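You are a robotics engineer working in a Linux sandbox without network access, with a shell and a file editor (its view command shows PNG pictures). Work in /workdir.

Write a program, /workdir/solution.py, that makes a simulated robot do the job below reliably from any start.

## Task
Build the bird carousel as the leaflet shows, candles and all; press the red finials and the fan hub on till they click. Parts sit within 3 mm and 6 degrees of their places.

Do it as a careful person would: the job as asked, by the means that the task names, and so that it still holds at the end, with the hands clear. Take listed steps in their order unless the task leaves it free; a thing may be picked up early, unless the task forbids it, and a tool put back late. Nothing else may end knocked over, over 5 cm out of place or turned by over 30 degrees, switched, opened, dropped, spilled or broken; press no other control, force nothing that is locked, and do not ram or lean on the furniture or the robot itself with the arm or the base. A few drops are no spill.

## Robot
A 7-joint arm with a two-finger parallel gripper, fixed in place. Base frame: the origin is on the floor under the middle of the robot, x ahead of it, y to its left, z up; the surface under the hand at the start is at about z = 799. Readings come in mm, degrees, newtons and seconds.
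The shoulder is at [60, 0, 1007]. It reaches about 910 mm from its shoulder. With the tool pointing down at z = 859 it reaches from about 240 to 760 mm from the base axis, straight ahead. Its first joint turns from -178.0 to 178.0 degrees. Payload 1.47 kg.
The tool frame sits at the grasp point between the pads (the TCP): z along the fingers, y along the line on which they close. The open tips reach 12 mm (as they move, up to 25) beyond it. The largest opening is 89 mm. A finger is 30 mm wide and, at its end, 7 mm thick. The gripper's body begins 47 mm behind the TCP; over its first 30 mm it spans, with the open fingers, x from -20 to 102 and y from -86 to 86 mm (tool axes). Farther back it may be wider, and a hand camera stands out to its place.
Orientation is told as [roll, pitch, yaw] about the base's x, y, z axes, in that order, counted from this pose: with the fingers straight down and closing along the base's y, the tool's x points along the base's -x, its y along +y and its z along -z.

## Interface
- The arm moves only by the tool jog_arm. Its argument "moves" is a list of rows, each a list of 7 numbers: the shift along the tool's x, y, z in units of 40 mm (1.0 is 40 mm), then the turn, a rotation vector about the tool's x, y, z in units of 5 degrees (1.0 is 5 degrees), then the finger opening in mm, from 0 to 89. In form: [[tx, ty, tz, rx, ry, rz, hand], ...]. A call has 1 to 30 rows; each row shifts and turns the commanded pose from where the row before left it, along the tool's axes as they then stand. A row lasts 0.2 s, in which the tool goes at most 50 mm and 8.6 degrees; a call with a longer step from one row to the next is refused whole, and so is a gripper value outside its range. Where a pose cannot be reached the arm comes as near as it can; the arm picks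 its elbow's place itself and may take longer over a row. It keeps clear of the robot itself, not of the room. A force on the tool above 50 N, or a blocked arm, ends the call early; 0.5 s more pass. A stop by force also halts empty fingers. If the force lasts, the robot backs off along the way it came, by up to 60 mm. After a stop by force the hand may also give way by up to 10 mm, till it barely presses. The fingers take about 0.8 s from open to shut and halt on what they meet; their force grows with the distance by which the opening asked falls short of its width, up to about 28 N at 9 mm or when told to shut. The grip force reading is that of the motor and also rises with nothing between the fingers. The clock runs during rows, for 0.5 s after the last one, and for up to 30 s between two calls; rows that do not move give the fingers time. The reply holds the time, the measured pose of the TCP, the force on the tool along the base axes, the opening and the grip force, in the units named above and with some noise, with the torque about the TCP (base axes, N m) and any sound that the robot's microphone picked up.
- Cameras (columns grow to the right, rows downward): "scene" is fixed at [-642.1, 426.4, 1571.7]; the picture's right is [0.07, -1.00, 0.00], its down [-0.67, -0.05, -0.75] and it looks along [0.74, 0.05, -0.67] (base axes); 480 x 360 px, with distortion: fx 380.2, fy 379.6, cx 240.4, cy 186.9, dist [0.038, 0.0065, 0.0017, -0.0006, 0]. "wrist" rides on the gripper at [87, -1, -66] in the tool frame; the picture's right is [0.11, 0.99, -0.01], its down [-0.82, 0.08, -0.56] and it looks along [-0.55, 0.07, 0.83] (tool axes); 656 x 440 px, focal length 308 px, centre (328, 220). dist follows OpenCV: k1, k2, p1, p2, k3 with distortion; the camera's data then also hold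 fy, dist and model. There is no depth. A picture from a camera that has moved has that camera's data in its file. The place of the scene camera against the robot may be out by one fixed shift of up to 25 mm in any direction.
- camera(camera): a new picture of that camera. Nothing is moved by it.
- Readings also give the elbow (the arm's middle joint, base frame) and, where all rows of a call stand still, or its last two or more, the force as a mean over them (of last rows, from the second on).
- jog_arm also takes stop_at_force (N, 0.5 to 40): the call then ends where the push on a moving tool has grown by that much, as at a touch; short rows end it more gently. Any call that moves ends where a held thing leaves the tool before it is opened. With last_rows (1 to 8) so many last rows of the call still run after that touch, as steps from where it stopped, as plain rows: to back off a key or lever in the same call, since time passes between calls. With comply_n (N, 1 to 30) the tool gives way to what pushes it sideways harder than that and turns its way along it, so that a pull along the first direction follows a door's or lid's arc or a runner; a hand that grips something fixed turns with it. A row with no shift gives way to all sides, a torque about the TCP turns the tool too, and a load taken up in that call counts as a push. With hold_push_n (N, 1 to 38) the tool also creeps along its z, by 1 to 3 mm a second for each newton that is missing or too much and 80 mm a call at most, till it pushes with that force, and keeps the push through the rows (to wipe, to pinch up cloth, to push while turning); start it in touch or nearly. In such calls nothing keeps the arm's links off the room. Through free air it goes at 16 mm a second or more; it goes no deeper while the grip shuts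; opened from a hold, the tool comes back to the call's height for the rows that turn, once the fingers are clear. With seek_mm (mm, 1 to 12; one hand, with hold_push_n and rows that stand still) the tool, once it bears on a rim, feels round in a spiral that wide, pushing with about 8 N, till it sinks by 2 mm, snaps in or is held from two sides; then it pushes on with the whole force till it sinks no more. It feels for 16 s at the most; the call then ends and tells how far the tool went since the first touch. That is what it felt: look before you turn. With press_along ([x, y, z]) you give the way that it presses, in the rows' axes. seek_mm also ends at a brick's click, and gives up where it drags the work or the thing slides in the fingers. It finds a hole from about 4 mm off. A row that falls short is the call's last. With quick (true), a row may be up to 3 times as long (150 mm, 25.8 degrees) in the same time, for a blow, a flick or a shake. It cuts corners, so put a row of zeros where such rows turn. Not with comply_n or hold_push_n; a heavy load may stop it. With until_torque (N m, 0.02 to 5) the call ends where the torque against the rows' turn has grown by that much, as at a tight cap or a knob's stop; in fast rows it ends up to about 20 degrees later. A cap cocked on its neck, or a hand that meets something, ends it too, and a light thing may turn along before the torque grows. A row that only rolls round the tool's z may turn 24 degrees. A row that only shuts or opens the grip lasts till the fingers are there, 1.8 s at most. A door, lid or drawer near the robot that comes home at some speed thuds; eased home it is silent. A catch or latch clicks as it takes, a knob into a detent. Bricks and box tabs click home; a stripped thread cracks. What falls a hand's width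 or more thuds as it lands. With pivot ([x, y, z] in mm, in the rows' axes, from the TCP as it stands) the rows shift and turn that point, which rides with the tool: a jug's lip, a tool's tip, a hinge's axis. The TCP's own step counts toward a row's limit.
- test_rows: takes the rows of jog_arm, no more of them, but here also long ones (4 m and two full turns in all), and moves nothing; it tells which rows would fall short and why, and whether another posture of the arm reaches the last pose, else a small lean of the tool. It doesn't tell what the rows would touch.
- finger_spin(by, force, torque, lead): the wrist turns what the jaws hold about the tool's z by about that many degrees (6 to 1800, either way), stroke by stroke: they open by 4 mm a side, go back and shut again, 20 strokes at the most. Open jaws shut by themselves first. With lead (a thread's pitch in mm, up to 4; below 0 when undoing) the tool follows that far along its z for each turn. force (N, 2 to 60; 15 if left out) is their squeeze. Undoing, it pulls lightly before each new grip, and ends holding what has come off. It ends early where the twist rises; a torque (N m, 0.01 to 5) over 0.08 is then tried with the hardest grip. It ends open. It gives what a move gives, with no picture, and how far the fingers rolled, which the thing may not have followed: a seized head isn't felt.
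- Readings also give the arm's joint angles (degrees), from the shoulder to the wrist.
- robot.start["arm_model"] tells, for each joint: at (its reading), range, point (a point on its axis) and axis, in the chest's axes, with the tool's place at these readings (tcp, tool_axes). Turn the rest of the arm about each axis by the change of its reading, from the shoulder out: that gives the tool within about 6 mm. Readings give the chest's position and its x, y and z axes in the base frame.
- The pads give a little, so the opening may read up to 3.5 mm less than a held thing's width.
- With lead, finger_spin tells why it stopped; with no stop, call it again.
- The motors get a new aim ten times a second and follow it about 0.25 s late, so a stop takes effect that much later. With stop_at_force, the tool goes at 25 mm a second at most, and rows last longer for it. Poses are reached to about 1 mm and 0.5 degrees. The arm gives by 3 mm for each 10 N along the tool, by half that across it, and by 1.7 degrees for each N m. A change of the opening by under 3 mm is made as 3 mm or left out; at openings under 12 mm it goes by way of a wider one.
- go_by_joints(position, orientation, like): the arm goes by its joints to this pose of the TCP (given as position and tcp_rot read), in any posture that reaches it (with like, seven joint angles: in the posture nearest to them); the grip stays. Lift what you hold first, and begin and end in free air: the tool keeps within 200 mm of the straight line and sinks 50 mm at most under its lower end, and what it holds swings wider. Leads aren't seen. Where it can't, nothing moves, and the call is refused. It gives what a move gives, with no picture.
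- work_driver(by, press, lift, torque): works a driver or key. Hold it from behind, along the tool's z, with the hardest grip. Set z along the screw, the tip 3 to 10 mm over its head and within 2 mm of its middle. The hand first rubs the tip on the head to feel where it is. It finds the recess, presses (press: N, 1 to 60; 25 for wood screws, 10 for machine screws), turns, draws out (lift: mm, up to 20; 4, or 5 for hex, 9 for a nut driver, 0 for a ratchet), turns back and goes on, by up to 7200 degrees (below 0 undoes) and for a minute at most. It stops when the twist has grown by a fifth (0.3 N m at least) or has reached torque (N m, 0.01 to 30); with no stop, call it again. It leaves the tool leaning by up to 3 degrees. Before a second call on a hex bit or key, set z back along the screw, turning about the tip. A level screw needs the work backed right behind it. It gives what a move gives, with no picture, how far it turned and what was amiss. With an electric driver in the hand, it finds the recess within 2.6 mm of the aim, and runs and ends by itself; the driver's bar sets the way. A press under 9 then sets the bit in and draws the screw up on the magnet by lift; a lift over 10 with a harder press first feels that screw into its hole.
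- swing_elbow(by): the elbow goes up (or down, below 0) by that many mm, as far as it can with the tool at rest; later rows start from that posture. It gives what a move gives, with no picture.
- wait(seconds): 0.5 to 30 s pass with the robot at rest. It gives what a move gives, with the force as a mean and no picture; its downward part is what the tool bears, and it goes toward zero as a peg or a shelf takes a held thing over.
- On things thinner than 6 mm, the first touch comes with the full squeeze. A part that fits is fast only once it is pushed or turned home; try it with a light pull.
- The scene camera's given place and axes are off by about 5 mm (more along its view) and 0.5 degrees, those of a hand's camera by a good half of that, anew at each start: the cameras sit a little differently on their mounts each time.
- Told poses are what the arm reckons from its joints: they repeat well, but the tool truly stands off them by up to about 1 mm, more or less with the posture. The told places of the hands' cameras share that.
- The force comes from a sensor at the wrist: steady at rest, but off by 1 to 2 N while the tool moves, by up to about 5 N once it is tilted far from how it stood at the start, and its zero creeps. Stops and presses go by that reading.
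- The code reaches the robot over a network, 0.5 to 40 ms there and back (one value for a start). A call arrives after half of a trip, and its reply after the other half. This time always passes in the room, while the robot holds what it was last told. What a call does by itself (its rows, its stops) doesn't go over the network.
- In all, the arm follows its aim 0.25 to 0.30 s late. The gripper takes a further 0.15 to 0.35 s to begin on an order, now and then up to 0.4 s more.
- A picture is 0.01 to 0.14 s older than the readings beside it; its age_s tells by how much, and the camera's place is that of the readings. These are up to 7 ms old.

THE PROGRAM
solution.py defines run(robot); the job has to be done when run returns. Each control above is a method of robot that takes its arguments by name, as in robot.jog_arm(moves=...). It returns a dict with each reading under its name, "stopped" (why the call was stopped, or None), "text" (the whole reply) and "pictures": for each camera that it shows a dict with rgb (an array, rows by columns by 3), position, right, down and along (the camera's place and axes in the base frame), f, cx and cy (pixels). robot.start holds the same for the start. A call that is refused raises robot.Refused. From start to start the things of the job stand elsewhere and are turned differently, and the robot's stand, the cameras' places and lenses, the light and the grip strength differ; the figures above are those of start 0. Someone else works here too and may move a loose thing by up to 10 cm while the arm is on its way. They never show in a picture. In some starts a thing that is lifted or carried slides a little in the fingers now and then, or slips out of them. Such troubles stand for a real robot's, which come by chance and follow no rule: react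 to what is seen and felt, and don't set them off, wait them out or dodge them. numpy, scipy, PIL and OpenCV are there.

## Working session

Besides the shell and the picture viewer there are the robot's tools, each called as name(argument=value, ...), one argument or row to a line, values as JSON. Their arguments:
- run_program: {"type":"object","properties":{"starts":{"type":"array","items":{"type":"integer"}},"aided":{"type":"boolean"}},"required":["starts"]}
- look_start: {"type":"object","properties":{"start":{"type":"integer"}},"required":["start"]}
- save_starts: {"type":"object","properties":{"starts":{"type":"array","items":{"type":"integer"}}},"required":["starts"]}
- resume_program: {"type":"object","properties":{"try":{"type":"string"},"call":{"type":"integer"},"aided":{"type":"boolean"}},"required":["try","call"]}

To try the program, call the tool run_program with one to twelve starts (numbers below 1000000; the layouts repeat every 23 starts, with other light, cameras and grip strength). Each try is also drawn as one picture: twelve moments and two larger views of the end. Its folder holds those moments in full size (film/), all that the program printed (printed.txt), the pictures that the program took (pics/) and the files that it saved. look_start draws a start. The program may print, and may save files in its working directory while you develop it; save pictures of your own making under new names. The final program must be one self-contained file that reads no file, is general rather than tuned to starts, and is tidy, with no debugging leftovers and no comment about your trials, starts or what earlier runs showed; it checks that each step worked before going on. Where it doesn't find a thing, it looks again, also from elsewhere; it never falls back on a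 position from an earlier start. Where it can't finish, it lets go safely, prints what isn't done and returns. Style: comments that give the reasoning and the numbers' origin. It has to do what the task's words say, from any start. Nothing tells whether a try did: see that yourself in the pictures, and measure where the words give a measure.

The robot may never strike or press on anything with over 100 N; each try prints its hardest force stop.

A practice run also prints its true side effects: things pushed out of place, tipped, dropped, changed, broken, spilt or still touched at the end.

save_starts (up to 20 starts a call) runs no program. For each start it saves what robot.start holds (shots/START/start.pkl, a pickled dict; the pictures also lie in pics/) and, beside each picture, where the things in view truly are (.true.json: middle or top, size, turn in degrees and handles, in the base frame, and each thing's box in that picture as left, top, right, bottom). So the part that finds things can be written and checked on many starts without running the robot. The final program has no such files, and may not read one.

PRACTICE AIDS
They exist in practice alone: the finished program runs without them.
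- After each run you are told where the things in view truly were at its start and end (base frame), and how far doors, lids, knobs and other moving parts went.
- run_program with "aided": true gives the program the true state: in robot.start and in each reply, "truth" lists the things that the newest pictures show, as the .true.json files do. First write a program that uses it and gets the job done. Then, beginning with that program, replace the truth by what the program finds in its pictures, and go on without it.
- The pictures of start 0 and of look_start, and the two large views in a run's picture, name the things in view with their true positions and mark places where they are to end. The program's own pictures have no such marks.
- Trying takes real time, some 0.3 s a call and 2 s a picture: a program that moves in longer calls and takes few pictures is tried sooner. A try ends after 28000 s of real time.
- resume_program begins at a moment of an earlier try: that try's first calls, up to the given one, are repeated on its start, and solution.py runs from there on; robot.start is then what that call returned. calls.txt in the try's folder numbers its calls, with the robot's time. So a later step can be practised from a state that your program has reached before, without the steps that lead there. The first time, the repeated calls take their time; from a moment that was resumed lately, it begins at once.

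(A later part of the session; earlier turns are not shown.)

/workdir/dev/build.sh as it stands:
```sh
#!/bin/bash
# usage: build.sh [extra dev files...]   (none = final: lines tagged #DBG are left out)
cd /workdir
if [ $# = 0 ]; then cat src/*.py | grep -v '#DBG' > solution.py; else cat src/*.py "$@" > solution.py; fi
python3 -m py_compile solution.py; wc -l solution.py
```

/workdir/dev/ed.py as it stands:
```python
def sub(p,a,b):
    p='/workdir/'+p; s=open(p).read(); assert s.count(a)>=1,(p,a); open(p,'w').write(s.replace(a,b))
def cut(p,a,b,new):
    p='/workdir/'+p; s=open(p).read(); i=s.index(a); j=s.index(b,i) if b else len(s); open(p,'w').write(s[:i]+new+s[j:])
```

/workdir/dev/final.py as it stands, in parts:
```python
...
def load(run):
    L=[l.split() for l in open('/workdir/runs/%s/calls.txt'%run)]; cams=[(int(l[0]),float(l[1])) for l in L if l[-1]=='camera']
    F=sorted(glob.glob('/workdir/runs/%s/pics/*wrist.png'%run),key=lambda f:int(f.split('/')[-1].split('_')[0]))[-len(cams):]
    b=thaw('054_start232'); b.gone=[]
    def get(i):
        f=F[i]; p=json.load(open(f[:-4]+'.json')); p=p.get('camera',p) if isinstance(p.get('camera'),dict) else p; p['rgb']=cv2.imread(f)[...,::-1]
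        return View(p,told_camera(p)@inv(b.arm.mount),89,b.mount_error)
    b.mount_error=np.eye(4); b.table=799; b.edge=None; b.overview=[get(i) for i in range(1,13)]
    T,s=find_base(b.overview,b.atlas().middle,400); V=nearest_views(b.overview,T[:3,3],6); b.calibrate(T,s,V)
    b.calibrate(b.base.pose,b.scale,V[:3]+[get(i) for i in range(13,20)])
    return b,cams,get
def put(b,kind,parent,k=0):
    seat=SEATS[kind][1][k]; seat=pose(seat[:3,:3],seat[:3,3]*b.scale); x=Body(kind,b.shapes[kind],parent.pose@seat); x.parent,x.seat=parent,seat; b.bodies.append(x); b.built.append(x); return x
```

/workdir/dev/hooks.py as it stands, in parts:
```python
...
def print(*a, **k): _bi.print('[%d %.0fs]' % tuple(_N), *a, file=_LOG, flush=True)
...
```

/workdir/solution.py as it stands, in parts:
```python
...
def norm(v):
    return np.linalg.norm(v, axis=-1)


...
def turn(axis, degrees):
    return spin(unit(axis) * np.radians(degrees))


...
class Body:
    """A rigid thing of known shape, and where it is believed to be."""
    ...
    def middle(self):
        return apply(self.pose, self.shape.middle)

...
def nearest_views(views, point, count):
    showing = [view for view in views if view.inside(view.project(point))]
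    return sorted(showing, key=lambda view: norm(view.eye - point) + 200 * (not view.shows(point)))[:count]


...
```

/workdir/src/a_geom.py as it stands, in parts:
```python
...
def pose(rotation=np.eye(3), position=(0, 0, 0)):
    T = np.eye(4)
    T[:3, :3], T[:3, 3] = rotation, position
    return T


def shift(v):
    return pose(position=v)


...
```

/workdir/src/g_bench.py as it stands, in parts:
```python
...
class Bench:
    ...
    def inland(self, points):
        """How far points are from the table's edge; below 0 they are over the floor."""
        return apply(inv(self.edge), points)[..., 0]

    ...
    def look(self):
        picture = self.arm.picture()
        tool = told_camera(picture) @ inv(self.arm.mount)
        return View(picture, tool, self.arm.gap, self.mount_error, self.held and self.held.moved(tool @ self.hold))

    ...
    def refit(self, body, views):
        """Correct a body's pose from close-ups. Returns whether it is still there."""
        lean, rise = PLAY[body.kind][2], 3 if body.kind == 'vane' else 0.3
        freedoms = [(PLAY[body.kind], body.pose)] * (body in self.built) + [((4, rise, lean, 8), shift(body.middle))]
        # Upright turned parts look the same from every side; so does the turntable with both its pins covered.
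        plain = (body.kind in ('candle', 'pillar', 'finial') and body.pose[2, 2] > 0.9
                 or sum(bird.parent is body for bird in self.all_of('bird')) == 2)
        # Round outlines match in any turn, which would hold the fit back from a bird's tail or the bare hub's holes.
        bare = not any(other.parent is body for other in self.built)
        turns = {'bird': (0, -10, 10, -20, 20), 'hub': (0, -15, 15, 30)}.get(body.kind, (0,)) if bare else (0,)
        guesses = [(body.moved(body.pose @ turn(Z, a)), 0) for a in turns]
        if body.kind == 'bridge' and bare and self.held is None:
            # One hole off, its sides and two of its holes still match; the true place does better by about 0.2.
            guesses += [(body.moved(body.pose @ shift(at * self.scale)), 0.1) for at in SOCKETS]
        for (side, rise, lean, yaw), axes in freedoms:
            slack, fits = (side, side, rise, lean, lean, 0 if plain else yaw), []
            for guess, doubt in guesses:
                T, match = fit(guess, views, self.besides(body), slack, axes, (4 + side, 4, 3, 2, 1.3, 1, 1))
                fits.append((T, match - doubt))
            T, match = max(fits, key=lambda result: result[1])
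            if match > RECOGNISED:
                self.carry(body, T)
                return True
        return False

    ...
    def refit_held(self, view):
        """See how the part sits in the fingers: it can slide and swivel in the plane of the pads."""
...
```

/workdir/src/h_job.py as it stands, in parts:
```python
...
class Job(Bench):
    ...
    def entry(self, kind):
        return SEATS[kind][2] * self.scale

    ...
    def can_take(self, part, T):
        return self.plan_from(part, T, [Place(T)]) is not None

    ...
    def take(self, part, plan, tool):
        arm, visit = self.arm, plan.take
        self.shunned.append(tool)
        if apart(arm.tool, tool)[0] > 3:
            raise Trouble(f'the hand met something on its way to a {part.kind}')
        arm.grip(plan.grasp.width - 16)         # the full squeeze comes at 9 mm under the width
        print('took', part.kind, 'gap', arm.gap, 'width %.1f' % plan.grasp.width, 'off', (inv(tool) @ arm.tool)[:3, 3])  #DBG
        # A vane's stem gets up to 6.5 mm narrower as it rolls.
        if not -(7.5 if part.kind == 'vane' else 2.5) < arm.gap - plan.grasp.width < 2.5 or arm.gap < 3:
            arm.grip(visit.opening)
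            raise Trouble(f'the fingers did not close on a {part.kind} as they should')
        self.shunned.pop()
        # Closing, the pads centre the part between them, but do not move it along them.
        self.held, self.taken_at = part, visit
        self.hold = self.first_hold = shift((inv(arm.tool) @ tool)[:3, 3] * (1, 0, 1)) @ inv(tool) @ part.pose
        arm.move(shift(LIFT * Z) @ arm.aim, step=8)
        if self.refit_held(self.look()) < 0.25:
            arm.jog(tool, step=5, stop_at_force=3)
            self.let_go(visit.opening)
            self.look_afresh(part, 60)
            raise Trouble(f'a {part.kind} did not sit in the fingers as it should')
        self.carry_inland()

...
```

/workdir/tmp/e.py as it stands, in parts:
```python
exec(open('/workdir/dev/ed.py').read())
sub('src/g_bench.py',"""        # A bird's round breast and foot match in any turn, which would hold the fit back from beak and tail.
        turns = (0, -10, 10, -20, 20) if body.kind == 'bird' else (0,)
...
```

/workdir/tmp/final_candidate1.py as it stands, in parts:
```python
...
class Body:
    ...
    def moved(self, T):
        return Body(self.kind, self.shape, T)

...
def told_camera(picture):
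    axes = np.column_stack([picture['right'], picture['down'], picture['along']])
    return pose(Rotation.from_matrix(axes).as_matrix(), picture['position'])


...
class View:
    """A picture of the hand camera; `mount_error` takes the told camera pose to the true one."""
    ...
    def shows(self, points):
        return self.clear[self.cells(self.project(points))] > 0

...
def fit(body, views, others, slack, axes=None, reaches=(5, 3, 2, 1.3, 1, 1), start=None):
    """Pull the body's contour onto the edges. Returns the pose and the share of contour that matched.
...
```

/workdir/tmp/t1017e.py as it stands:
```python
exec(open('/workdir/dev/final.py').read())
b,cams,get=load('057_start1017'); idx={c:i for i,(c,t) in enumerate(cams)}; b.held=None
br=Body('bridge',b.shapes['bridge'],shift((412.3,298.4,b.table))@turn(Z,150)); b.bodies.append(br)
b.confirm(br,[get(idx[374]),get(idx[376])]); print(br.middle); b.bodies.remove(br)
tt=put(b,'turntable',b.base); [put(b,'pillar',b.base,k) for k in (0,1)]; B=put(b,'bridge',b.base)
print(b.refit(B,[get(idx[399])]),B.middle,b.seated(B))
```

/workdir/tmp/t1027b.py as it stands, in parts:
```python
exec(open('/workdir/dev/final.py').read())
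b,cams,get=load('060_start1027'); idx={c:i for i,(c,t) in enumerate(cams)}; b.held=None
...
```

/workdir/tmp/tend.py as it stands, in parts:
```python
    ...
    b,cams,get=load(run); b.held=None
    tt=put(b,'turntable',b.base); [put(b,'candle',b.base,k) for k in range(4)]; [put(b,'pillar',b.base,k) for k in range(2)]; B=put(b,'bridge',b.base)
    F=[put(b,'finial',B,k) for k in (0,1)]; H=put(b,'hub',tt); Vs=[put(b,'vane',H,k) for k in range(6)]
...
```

```bash
cd /workdir && cat > tmp/theld.py <<'E'
exec(open('/workdir/dev/final.py').read())
# in-hand picture of the bridge: match as a function of the shift along its length
for run in sys.argv[1:]:
    b,cams,get=load(run); idx={c:i for i,(c,t) in enumerate(cams)}
    tt=put(b,'turntable',b.base); [put(b,'pillar',b.base,k) for k in (0,1)]; oth=list(b.bodies); B=put(b,'bridge',b.base)
    if '1027' in run: i=idx[451]
    elif '1017' in run: i=idx[399]
    else: i=next(i for i in range(55,len(cams)) for v in [get(i)] if v.shows(B.points).mean()>0.05 and fit(B,[v],oth,(1,1,.4,.2,.2,1))[1]>0.7)
    F=sorted(glob.glob('/workdir/runs/%s/pics/*wrist.png'%run),key=lambda f:int(f.split('/')[-1].split('_')[0]))[-len(cams):]
    hold=inv(get(i-1).tool)@shift((b.entry('bridge')+35)*Z)@B.pose
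    f=F[i-3]; p=json.load(open(f[:-4]+'.json')); p=p.get('camera',p) if isinstance(p.get('camera'),dict) else p; p['rgb']=cv2.imread(f)[...,::-1]
    tool=told_camera(p)@inv(b.arm.mount)
    # this start's own mount, for the fingers' place
    p0=json.load(open('/workdir/runs/%s/pics/000_wrist.json'%run))
    v=View(p,tool,22*b.scale+6,b.mount_error); x=B.moved(tool@hold)
    ms=[fit(x.moved(x.pose@shift(d*X)),[v],[],(4,1,1,.5,1,.5),x.pose,(12,8,5,3,2,1.3,1,1))[1] for d in range(-96,97,8)]
    print(run,'here %.2f far %.2f'%(max(ms[11:14]),max(ms[:10]+ms[15:])),' '.join('%d'%(100*m) for m in ms),flush=True)
E
(python3 tmp/theld.py 057_start1017 059_start10{18,19,20,21,22,23} > tmp/e1.txt 2>&1 & python3 tmp/theld.py 060_start10{27,24,25,26,28,29} > tmp/e2.txt 2>&1 & wait); cat tmp/e1.txt tmp/e2.txt
```

```text
057_start1017 here 0.43 far 0.80 10 12 9 21 21 16 16 20 26 29 28 29 42 37 38 37 43 44 47 50 80 80 48 54 54
059_start1018 here 0.79 far 0.67 26 24 20 26 45 44 30 35 40 42 46 49 79 48 47 43 42 45 46 46 66 47 47 47 44
059_start1019 here 0.86 far 0.68 39 39 44 46 68 68 48 43 43 49 49 50 86 71 55 52 49 43 44 68 68 46 40 36 37
059_start1020 here 0.83 far 0.68 43 48 48 48 67 49 49 46 44 47 49 49 83 51 50 48 49 44 41 62 62 40 36 39 38
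059_start1021 here 0.87 far 0.75 36 37 34 43 54 54 36 43 48 49 53 54 87 54 54 55 55 56 56 55 74 53 52 51 54
059_start1022 here 0.86 far 0.69 45 46 48 50 68 68 52 52 48 49 53 55 85 57 53 51 49 46 43 53 53 42 43 46 46
059_start1023 here 0.83 far 0.64 50 49 47 47 63 63 46 46 44 47 45 46 83 47 45 45 40 37 35 56 56 33 36 33 35
060_start1027 here 0.40 far 0.89 22 20 36 36 25 26 24 21 37 28 33 35 39 40 40 60 46 46 52 53 58 58 59 88 59
060_start1024 here 0.78 far 0.65 44 41 43 42 60 39 38 42 48 48 51 53 77 47 48 45 41 41 47 47 65 48 46 45 42
060_start1025 here 0.82 far 0.69 42 42 40 42 64 43 42 47 50 52 50 55 81 51 52 52 50 48 49 49 68 47 49 48 53
060_start1026 here 0.74 far 0.68 48 49 49 67 67 49 47 48 48 50 50 51 74 51 48 45 43 39 36 35 42 35 34 37 40
060_start1028 here 0.89 far 0.74 44 45 48 64 64 44 48 50 54 54 57 59 88 55 55 56 55 57 57 56 73 73 51 50 49
060_start1029 here 0.83 far 0.70 56 52 49 49 70 50 50 52 57 57 56 49 82 56 54 53 51 48 44 65 65 42 45 44 45
```

```bash
cd /workdir && python3 - <<'E'
exec(open('/workdir/dev/ed.py').read())
cut('src/g_bench.py','''            # One hole off, its sides and two''','''        for (side, rise, lean, yaw), axes in freedoms:''','''            # Shifted lengthwise its sides still match, and 64 mm off two holes too; the true place does better by about 0.2.
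            guesses += [(body.moved(body.pose @ shift(x * self.scale * X)), 0.1) for x in np.linspace(-96, 96, 37)]
''')
sub('src/h_job.py','''        if self.refit_held(self.look()) < 0.25:
''','''        # The bridge matches on 70 % or more, but its sides alone give 40 to 60 % wherever it is held.
        if self.refit_held(self.look()) < (0.62 if part.kind == 'bridge' and self.idle < 4 else 0.25):
''')
E
dev/build.sh; awk 'length>130' solution.py; python3 tmp/t1017e.py; cat > tmp/t1027c.py <<'E'
exec(open('/workdir/dev/final.py').read())
import time
b,cams,get=load('060_start1027'); idx={c:i for i,(c,t) in enumerate(cams)}; b.held=None
for name,V in (('close',[get(idx[426]),get(idx[428])]),('overview',nearest_views(b.overview,np.array([354,213,b.table]),4))):
  out=[]; t=time.process_time()
  for d in (0,-88,-70,-51,-33,-15,12,27,45,61,83):
    br=Body('bridge',b.shapes['bridge'],shift((354.4,213.3,b.table))@turn(Z,-42)@shift(d*X)); b.bodies.append(br)
    ok=b.refit(br,V); out.append('%d:%.1f'%(d,norm(br.middle[:2]-(354.4,213.3))) if ok else '%d:lost'%d); b.bodies.remove(br)
  print(name,*out,'%.1fs each'%((time.process_time()-t)/11))
E
python3 tmp/t1027c.py
```

```text
2293 solution.py
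[472.11 263.16 801.07]
seated bridge [68.81 -0.2   0.4 ] [ 0.01 -0.04  0.24]
True [340.75 469.48 937.34] False
close 0:0.3 -88:0.3 -70:0.3 -51:0.3 -33:0.3 -15:0.3 12:0.3 27:0.3 45:0.3 61:0.3 83:0.3 1.8s each
overview 0:0.2 -88:0.2 -70:0.2 -51:0.2 -33:0.2 -15:0.2 12:0.2 27:0.2 45:0.2 61:0.2 83:0.2 2.4s each
```

run_program(
  starts=[1013,1017,1027],
)

```text
start 1013: the simulator could not run this start; take another

start 1017: the program ran to its end; ended at 1373 s after 850 calls; force stops 0; side effects: none; picture: runs/061_start1017/film.png
truly, at the start (base frame, mm): carousel turntable middle [699.0, 160.0, 877.0], turned 146.0 degrees; little blue bird middle [378.0, 539.0, 816.0], turned -150.0 degrees; little blue bird middle [671.0, 14.0, 816.0], turned 6.0 degrees; turned pillar middle [583.0, 313.0, 869.0], turned 79.0 degrees; turned pillar middle [623.0, 281.0, 869.0], turned -107.0 degrees; bridge bar middle [503.0, 214.0, 801.0], turned -30.0 degrees; fan vane middle [48.0, 503.0, 812.0], turned -25.0 degrees; fan vane middle [119.0, 595.0, 818.0], turned 138.0 degrees; fan vane middle [171.0, 653.0, 818.0], turned 138.0 degrees; fan vane middle [183.0, 427.0, 807.0], turned 58.0 degrees; fan vane middle [210.0, 513.0, 818.0], turned -42.0 degrees; fan vane middle [262.0, 571.0, 818.0], turned -42.0 degrees; little red candle middle [550.0, 272.0, 831.0], turned 110.0 degrees; little red candle middle [591.0, 240.0, 831.0], turned -108.0 degrees; little red candle middle [632.0, 208.0, 831.0], turned 97.0 degrees; little red candle middle [664.0, 249.0, 831.0], turned 58.0 degrees
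truly, at the end (base frame, mm): carousel turntable middle [349.0, 401.0, 897.0], turned 96.0 degrees; little blue bird middle [318.0, 398.0, 863.0], turned -83.0 degrees; little blue bird middle [380.0, 406.0, 863.0], turned 96.0 degrees; turned pillar middle [341.0, 470.0, 884.0], turned -22.0 degrees; turned pillar middle [356.0, 333.0, 884.0], turned -160.0 degrees; bridge bar middle [349.0, 401.0, 937.0], turned 97.0 degrees; fan vane middle [296.0, 425.0, 986.0], turned 156.0 degrees; fan vane middle [402.0, 378.0, 986.0], turned -24.0 degrees; fan vane middle [395.0, 435.0, 986.0], turned 36.0 degrees; fan vane middle [355.0, 344.0, 986.0], turned -84.0 degrees; fan vane middle [342.0, 459.0, 986.0], turned 96.0 degrees; fan vane middle [302.0, 368.0, 986.0], turned -144.0 degrees; little red candle middle [289.0, 441.0, 846.0], turned 55.0 degrees; little red candle middle [398.0, 453.0, 846.0], turned 92.0 degrees; little red candle middle [299.0, 349.0, 846.0], turned 28.0 degrees; little red candle middle [408.0, 362.0, 846.0], turned 30.0 degrees
The carousel is built.

start 1027: the program ran to its end; ended at 1348 s after 870 calls; force stops 0; side effects: none; picture: runs/061_start1027/film.png
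truly, at the start (base frame, mm): carousel turntable middle [464.0, 354.0, 877.0], turned -43.0 degrees; little blue bird middle [425.0, 450.0, 820.0], turned 110.0 degrees; turned pillar middle [534.0, 309.0, 866.0], turned -32.0 degrees; turned pillar middle [564.0, 276.0, 866.0], turned -18.0 degrees; bridge bar middle [354.0, 213.0, 806.0], turned -42.0 degrees; fan vane middle [70.0, 554.0, 821.0], turned 134.0 degrees; fan vane middle [119.0, 601.0, 821.0], turned 135.0 degrees; fan vane middle [175.0, 667.0, 818.0], turned 175.0 degrees; fan vane middle [145.0, 468.0, 819.0], turned 3.0 degrees; fan vane middle [193.0, 525.0, 821.0], turned -46.0 degrees; fan vane middle [281.0, 602.0, 807.0], turned -115.0 degrees; little red candle middle [500.0, 279.0, 832.0], turned -163.0 degrees; little red candle middle [530.0, 246.0, 832.0], turned 61.0 degrees; little red candle middle [560.0, 212.0, 832.0], turned -144.0 degrees; little red candle middle [594.0, 242.0, 832.0], turned -112.0 degrees; red finial middle [561.0, 140.0, 810.0], turned -86.0 degrees
truly, at the end (base frame, mm): carousel turntable middle [287.0, 396.0, 890.0], turned 113.0 degrees; little blue bird middle [312.0, 407.0, 860.0], turned 113.0 degrees; little blue bird middle [262.0, 385.0, 860.0], turned -67.0 degrees; turned pillar middle [309.0, 340.0, 879.0], turned 150.0 degrees; turned pillar middle [265.0, 452.0, 879.0], turned -82.0 degrees; bridge bar middle [287.0, 396.0, 925.0], turned -69.0 degrees; fan vane middle [238.0, 403.0, 967.0], turned 172.0 degrees; fan vane middle [318.0, 435.0, 967.0], turned 52.0 degrees; fan vane middle [337.0, 389.0, 967.0], turned -8.0 degrees; fan vane middle [257.0, 356.0, 967.0], turned -128.0 degrees; fan vane middle [306.0, 350.0, 967.0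], turned -68.0 degrees; fan vane middle [268.0, 442.0, 967.0], turned 112.0 degrees; little red candle middle [317.0, 450.0, 846.0], turned 82.0 degrees; little red candle middle [228.0, 416.0, 846.0], turned -29.0 degrees; little red candle middle [346.0, 376.0, 846.0], turned -40.0 degrees; little red candle middle [257.0, 341.0, 846.0], turned -167.0 degrees
The carousel is built.
```

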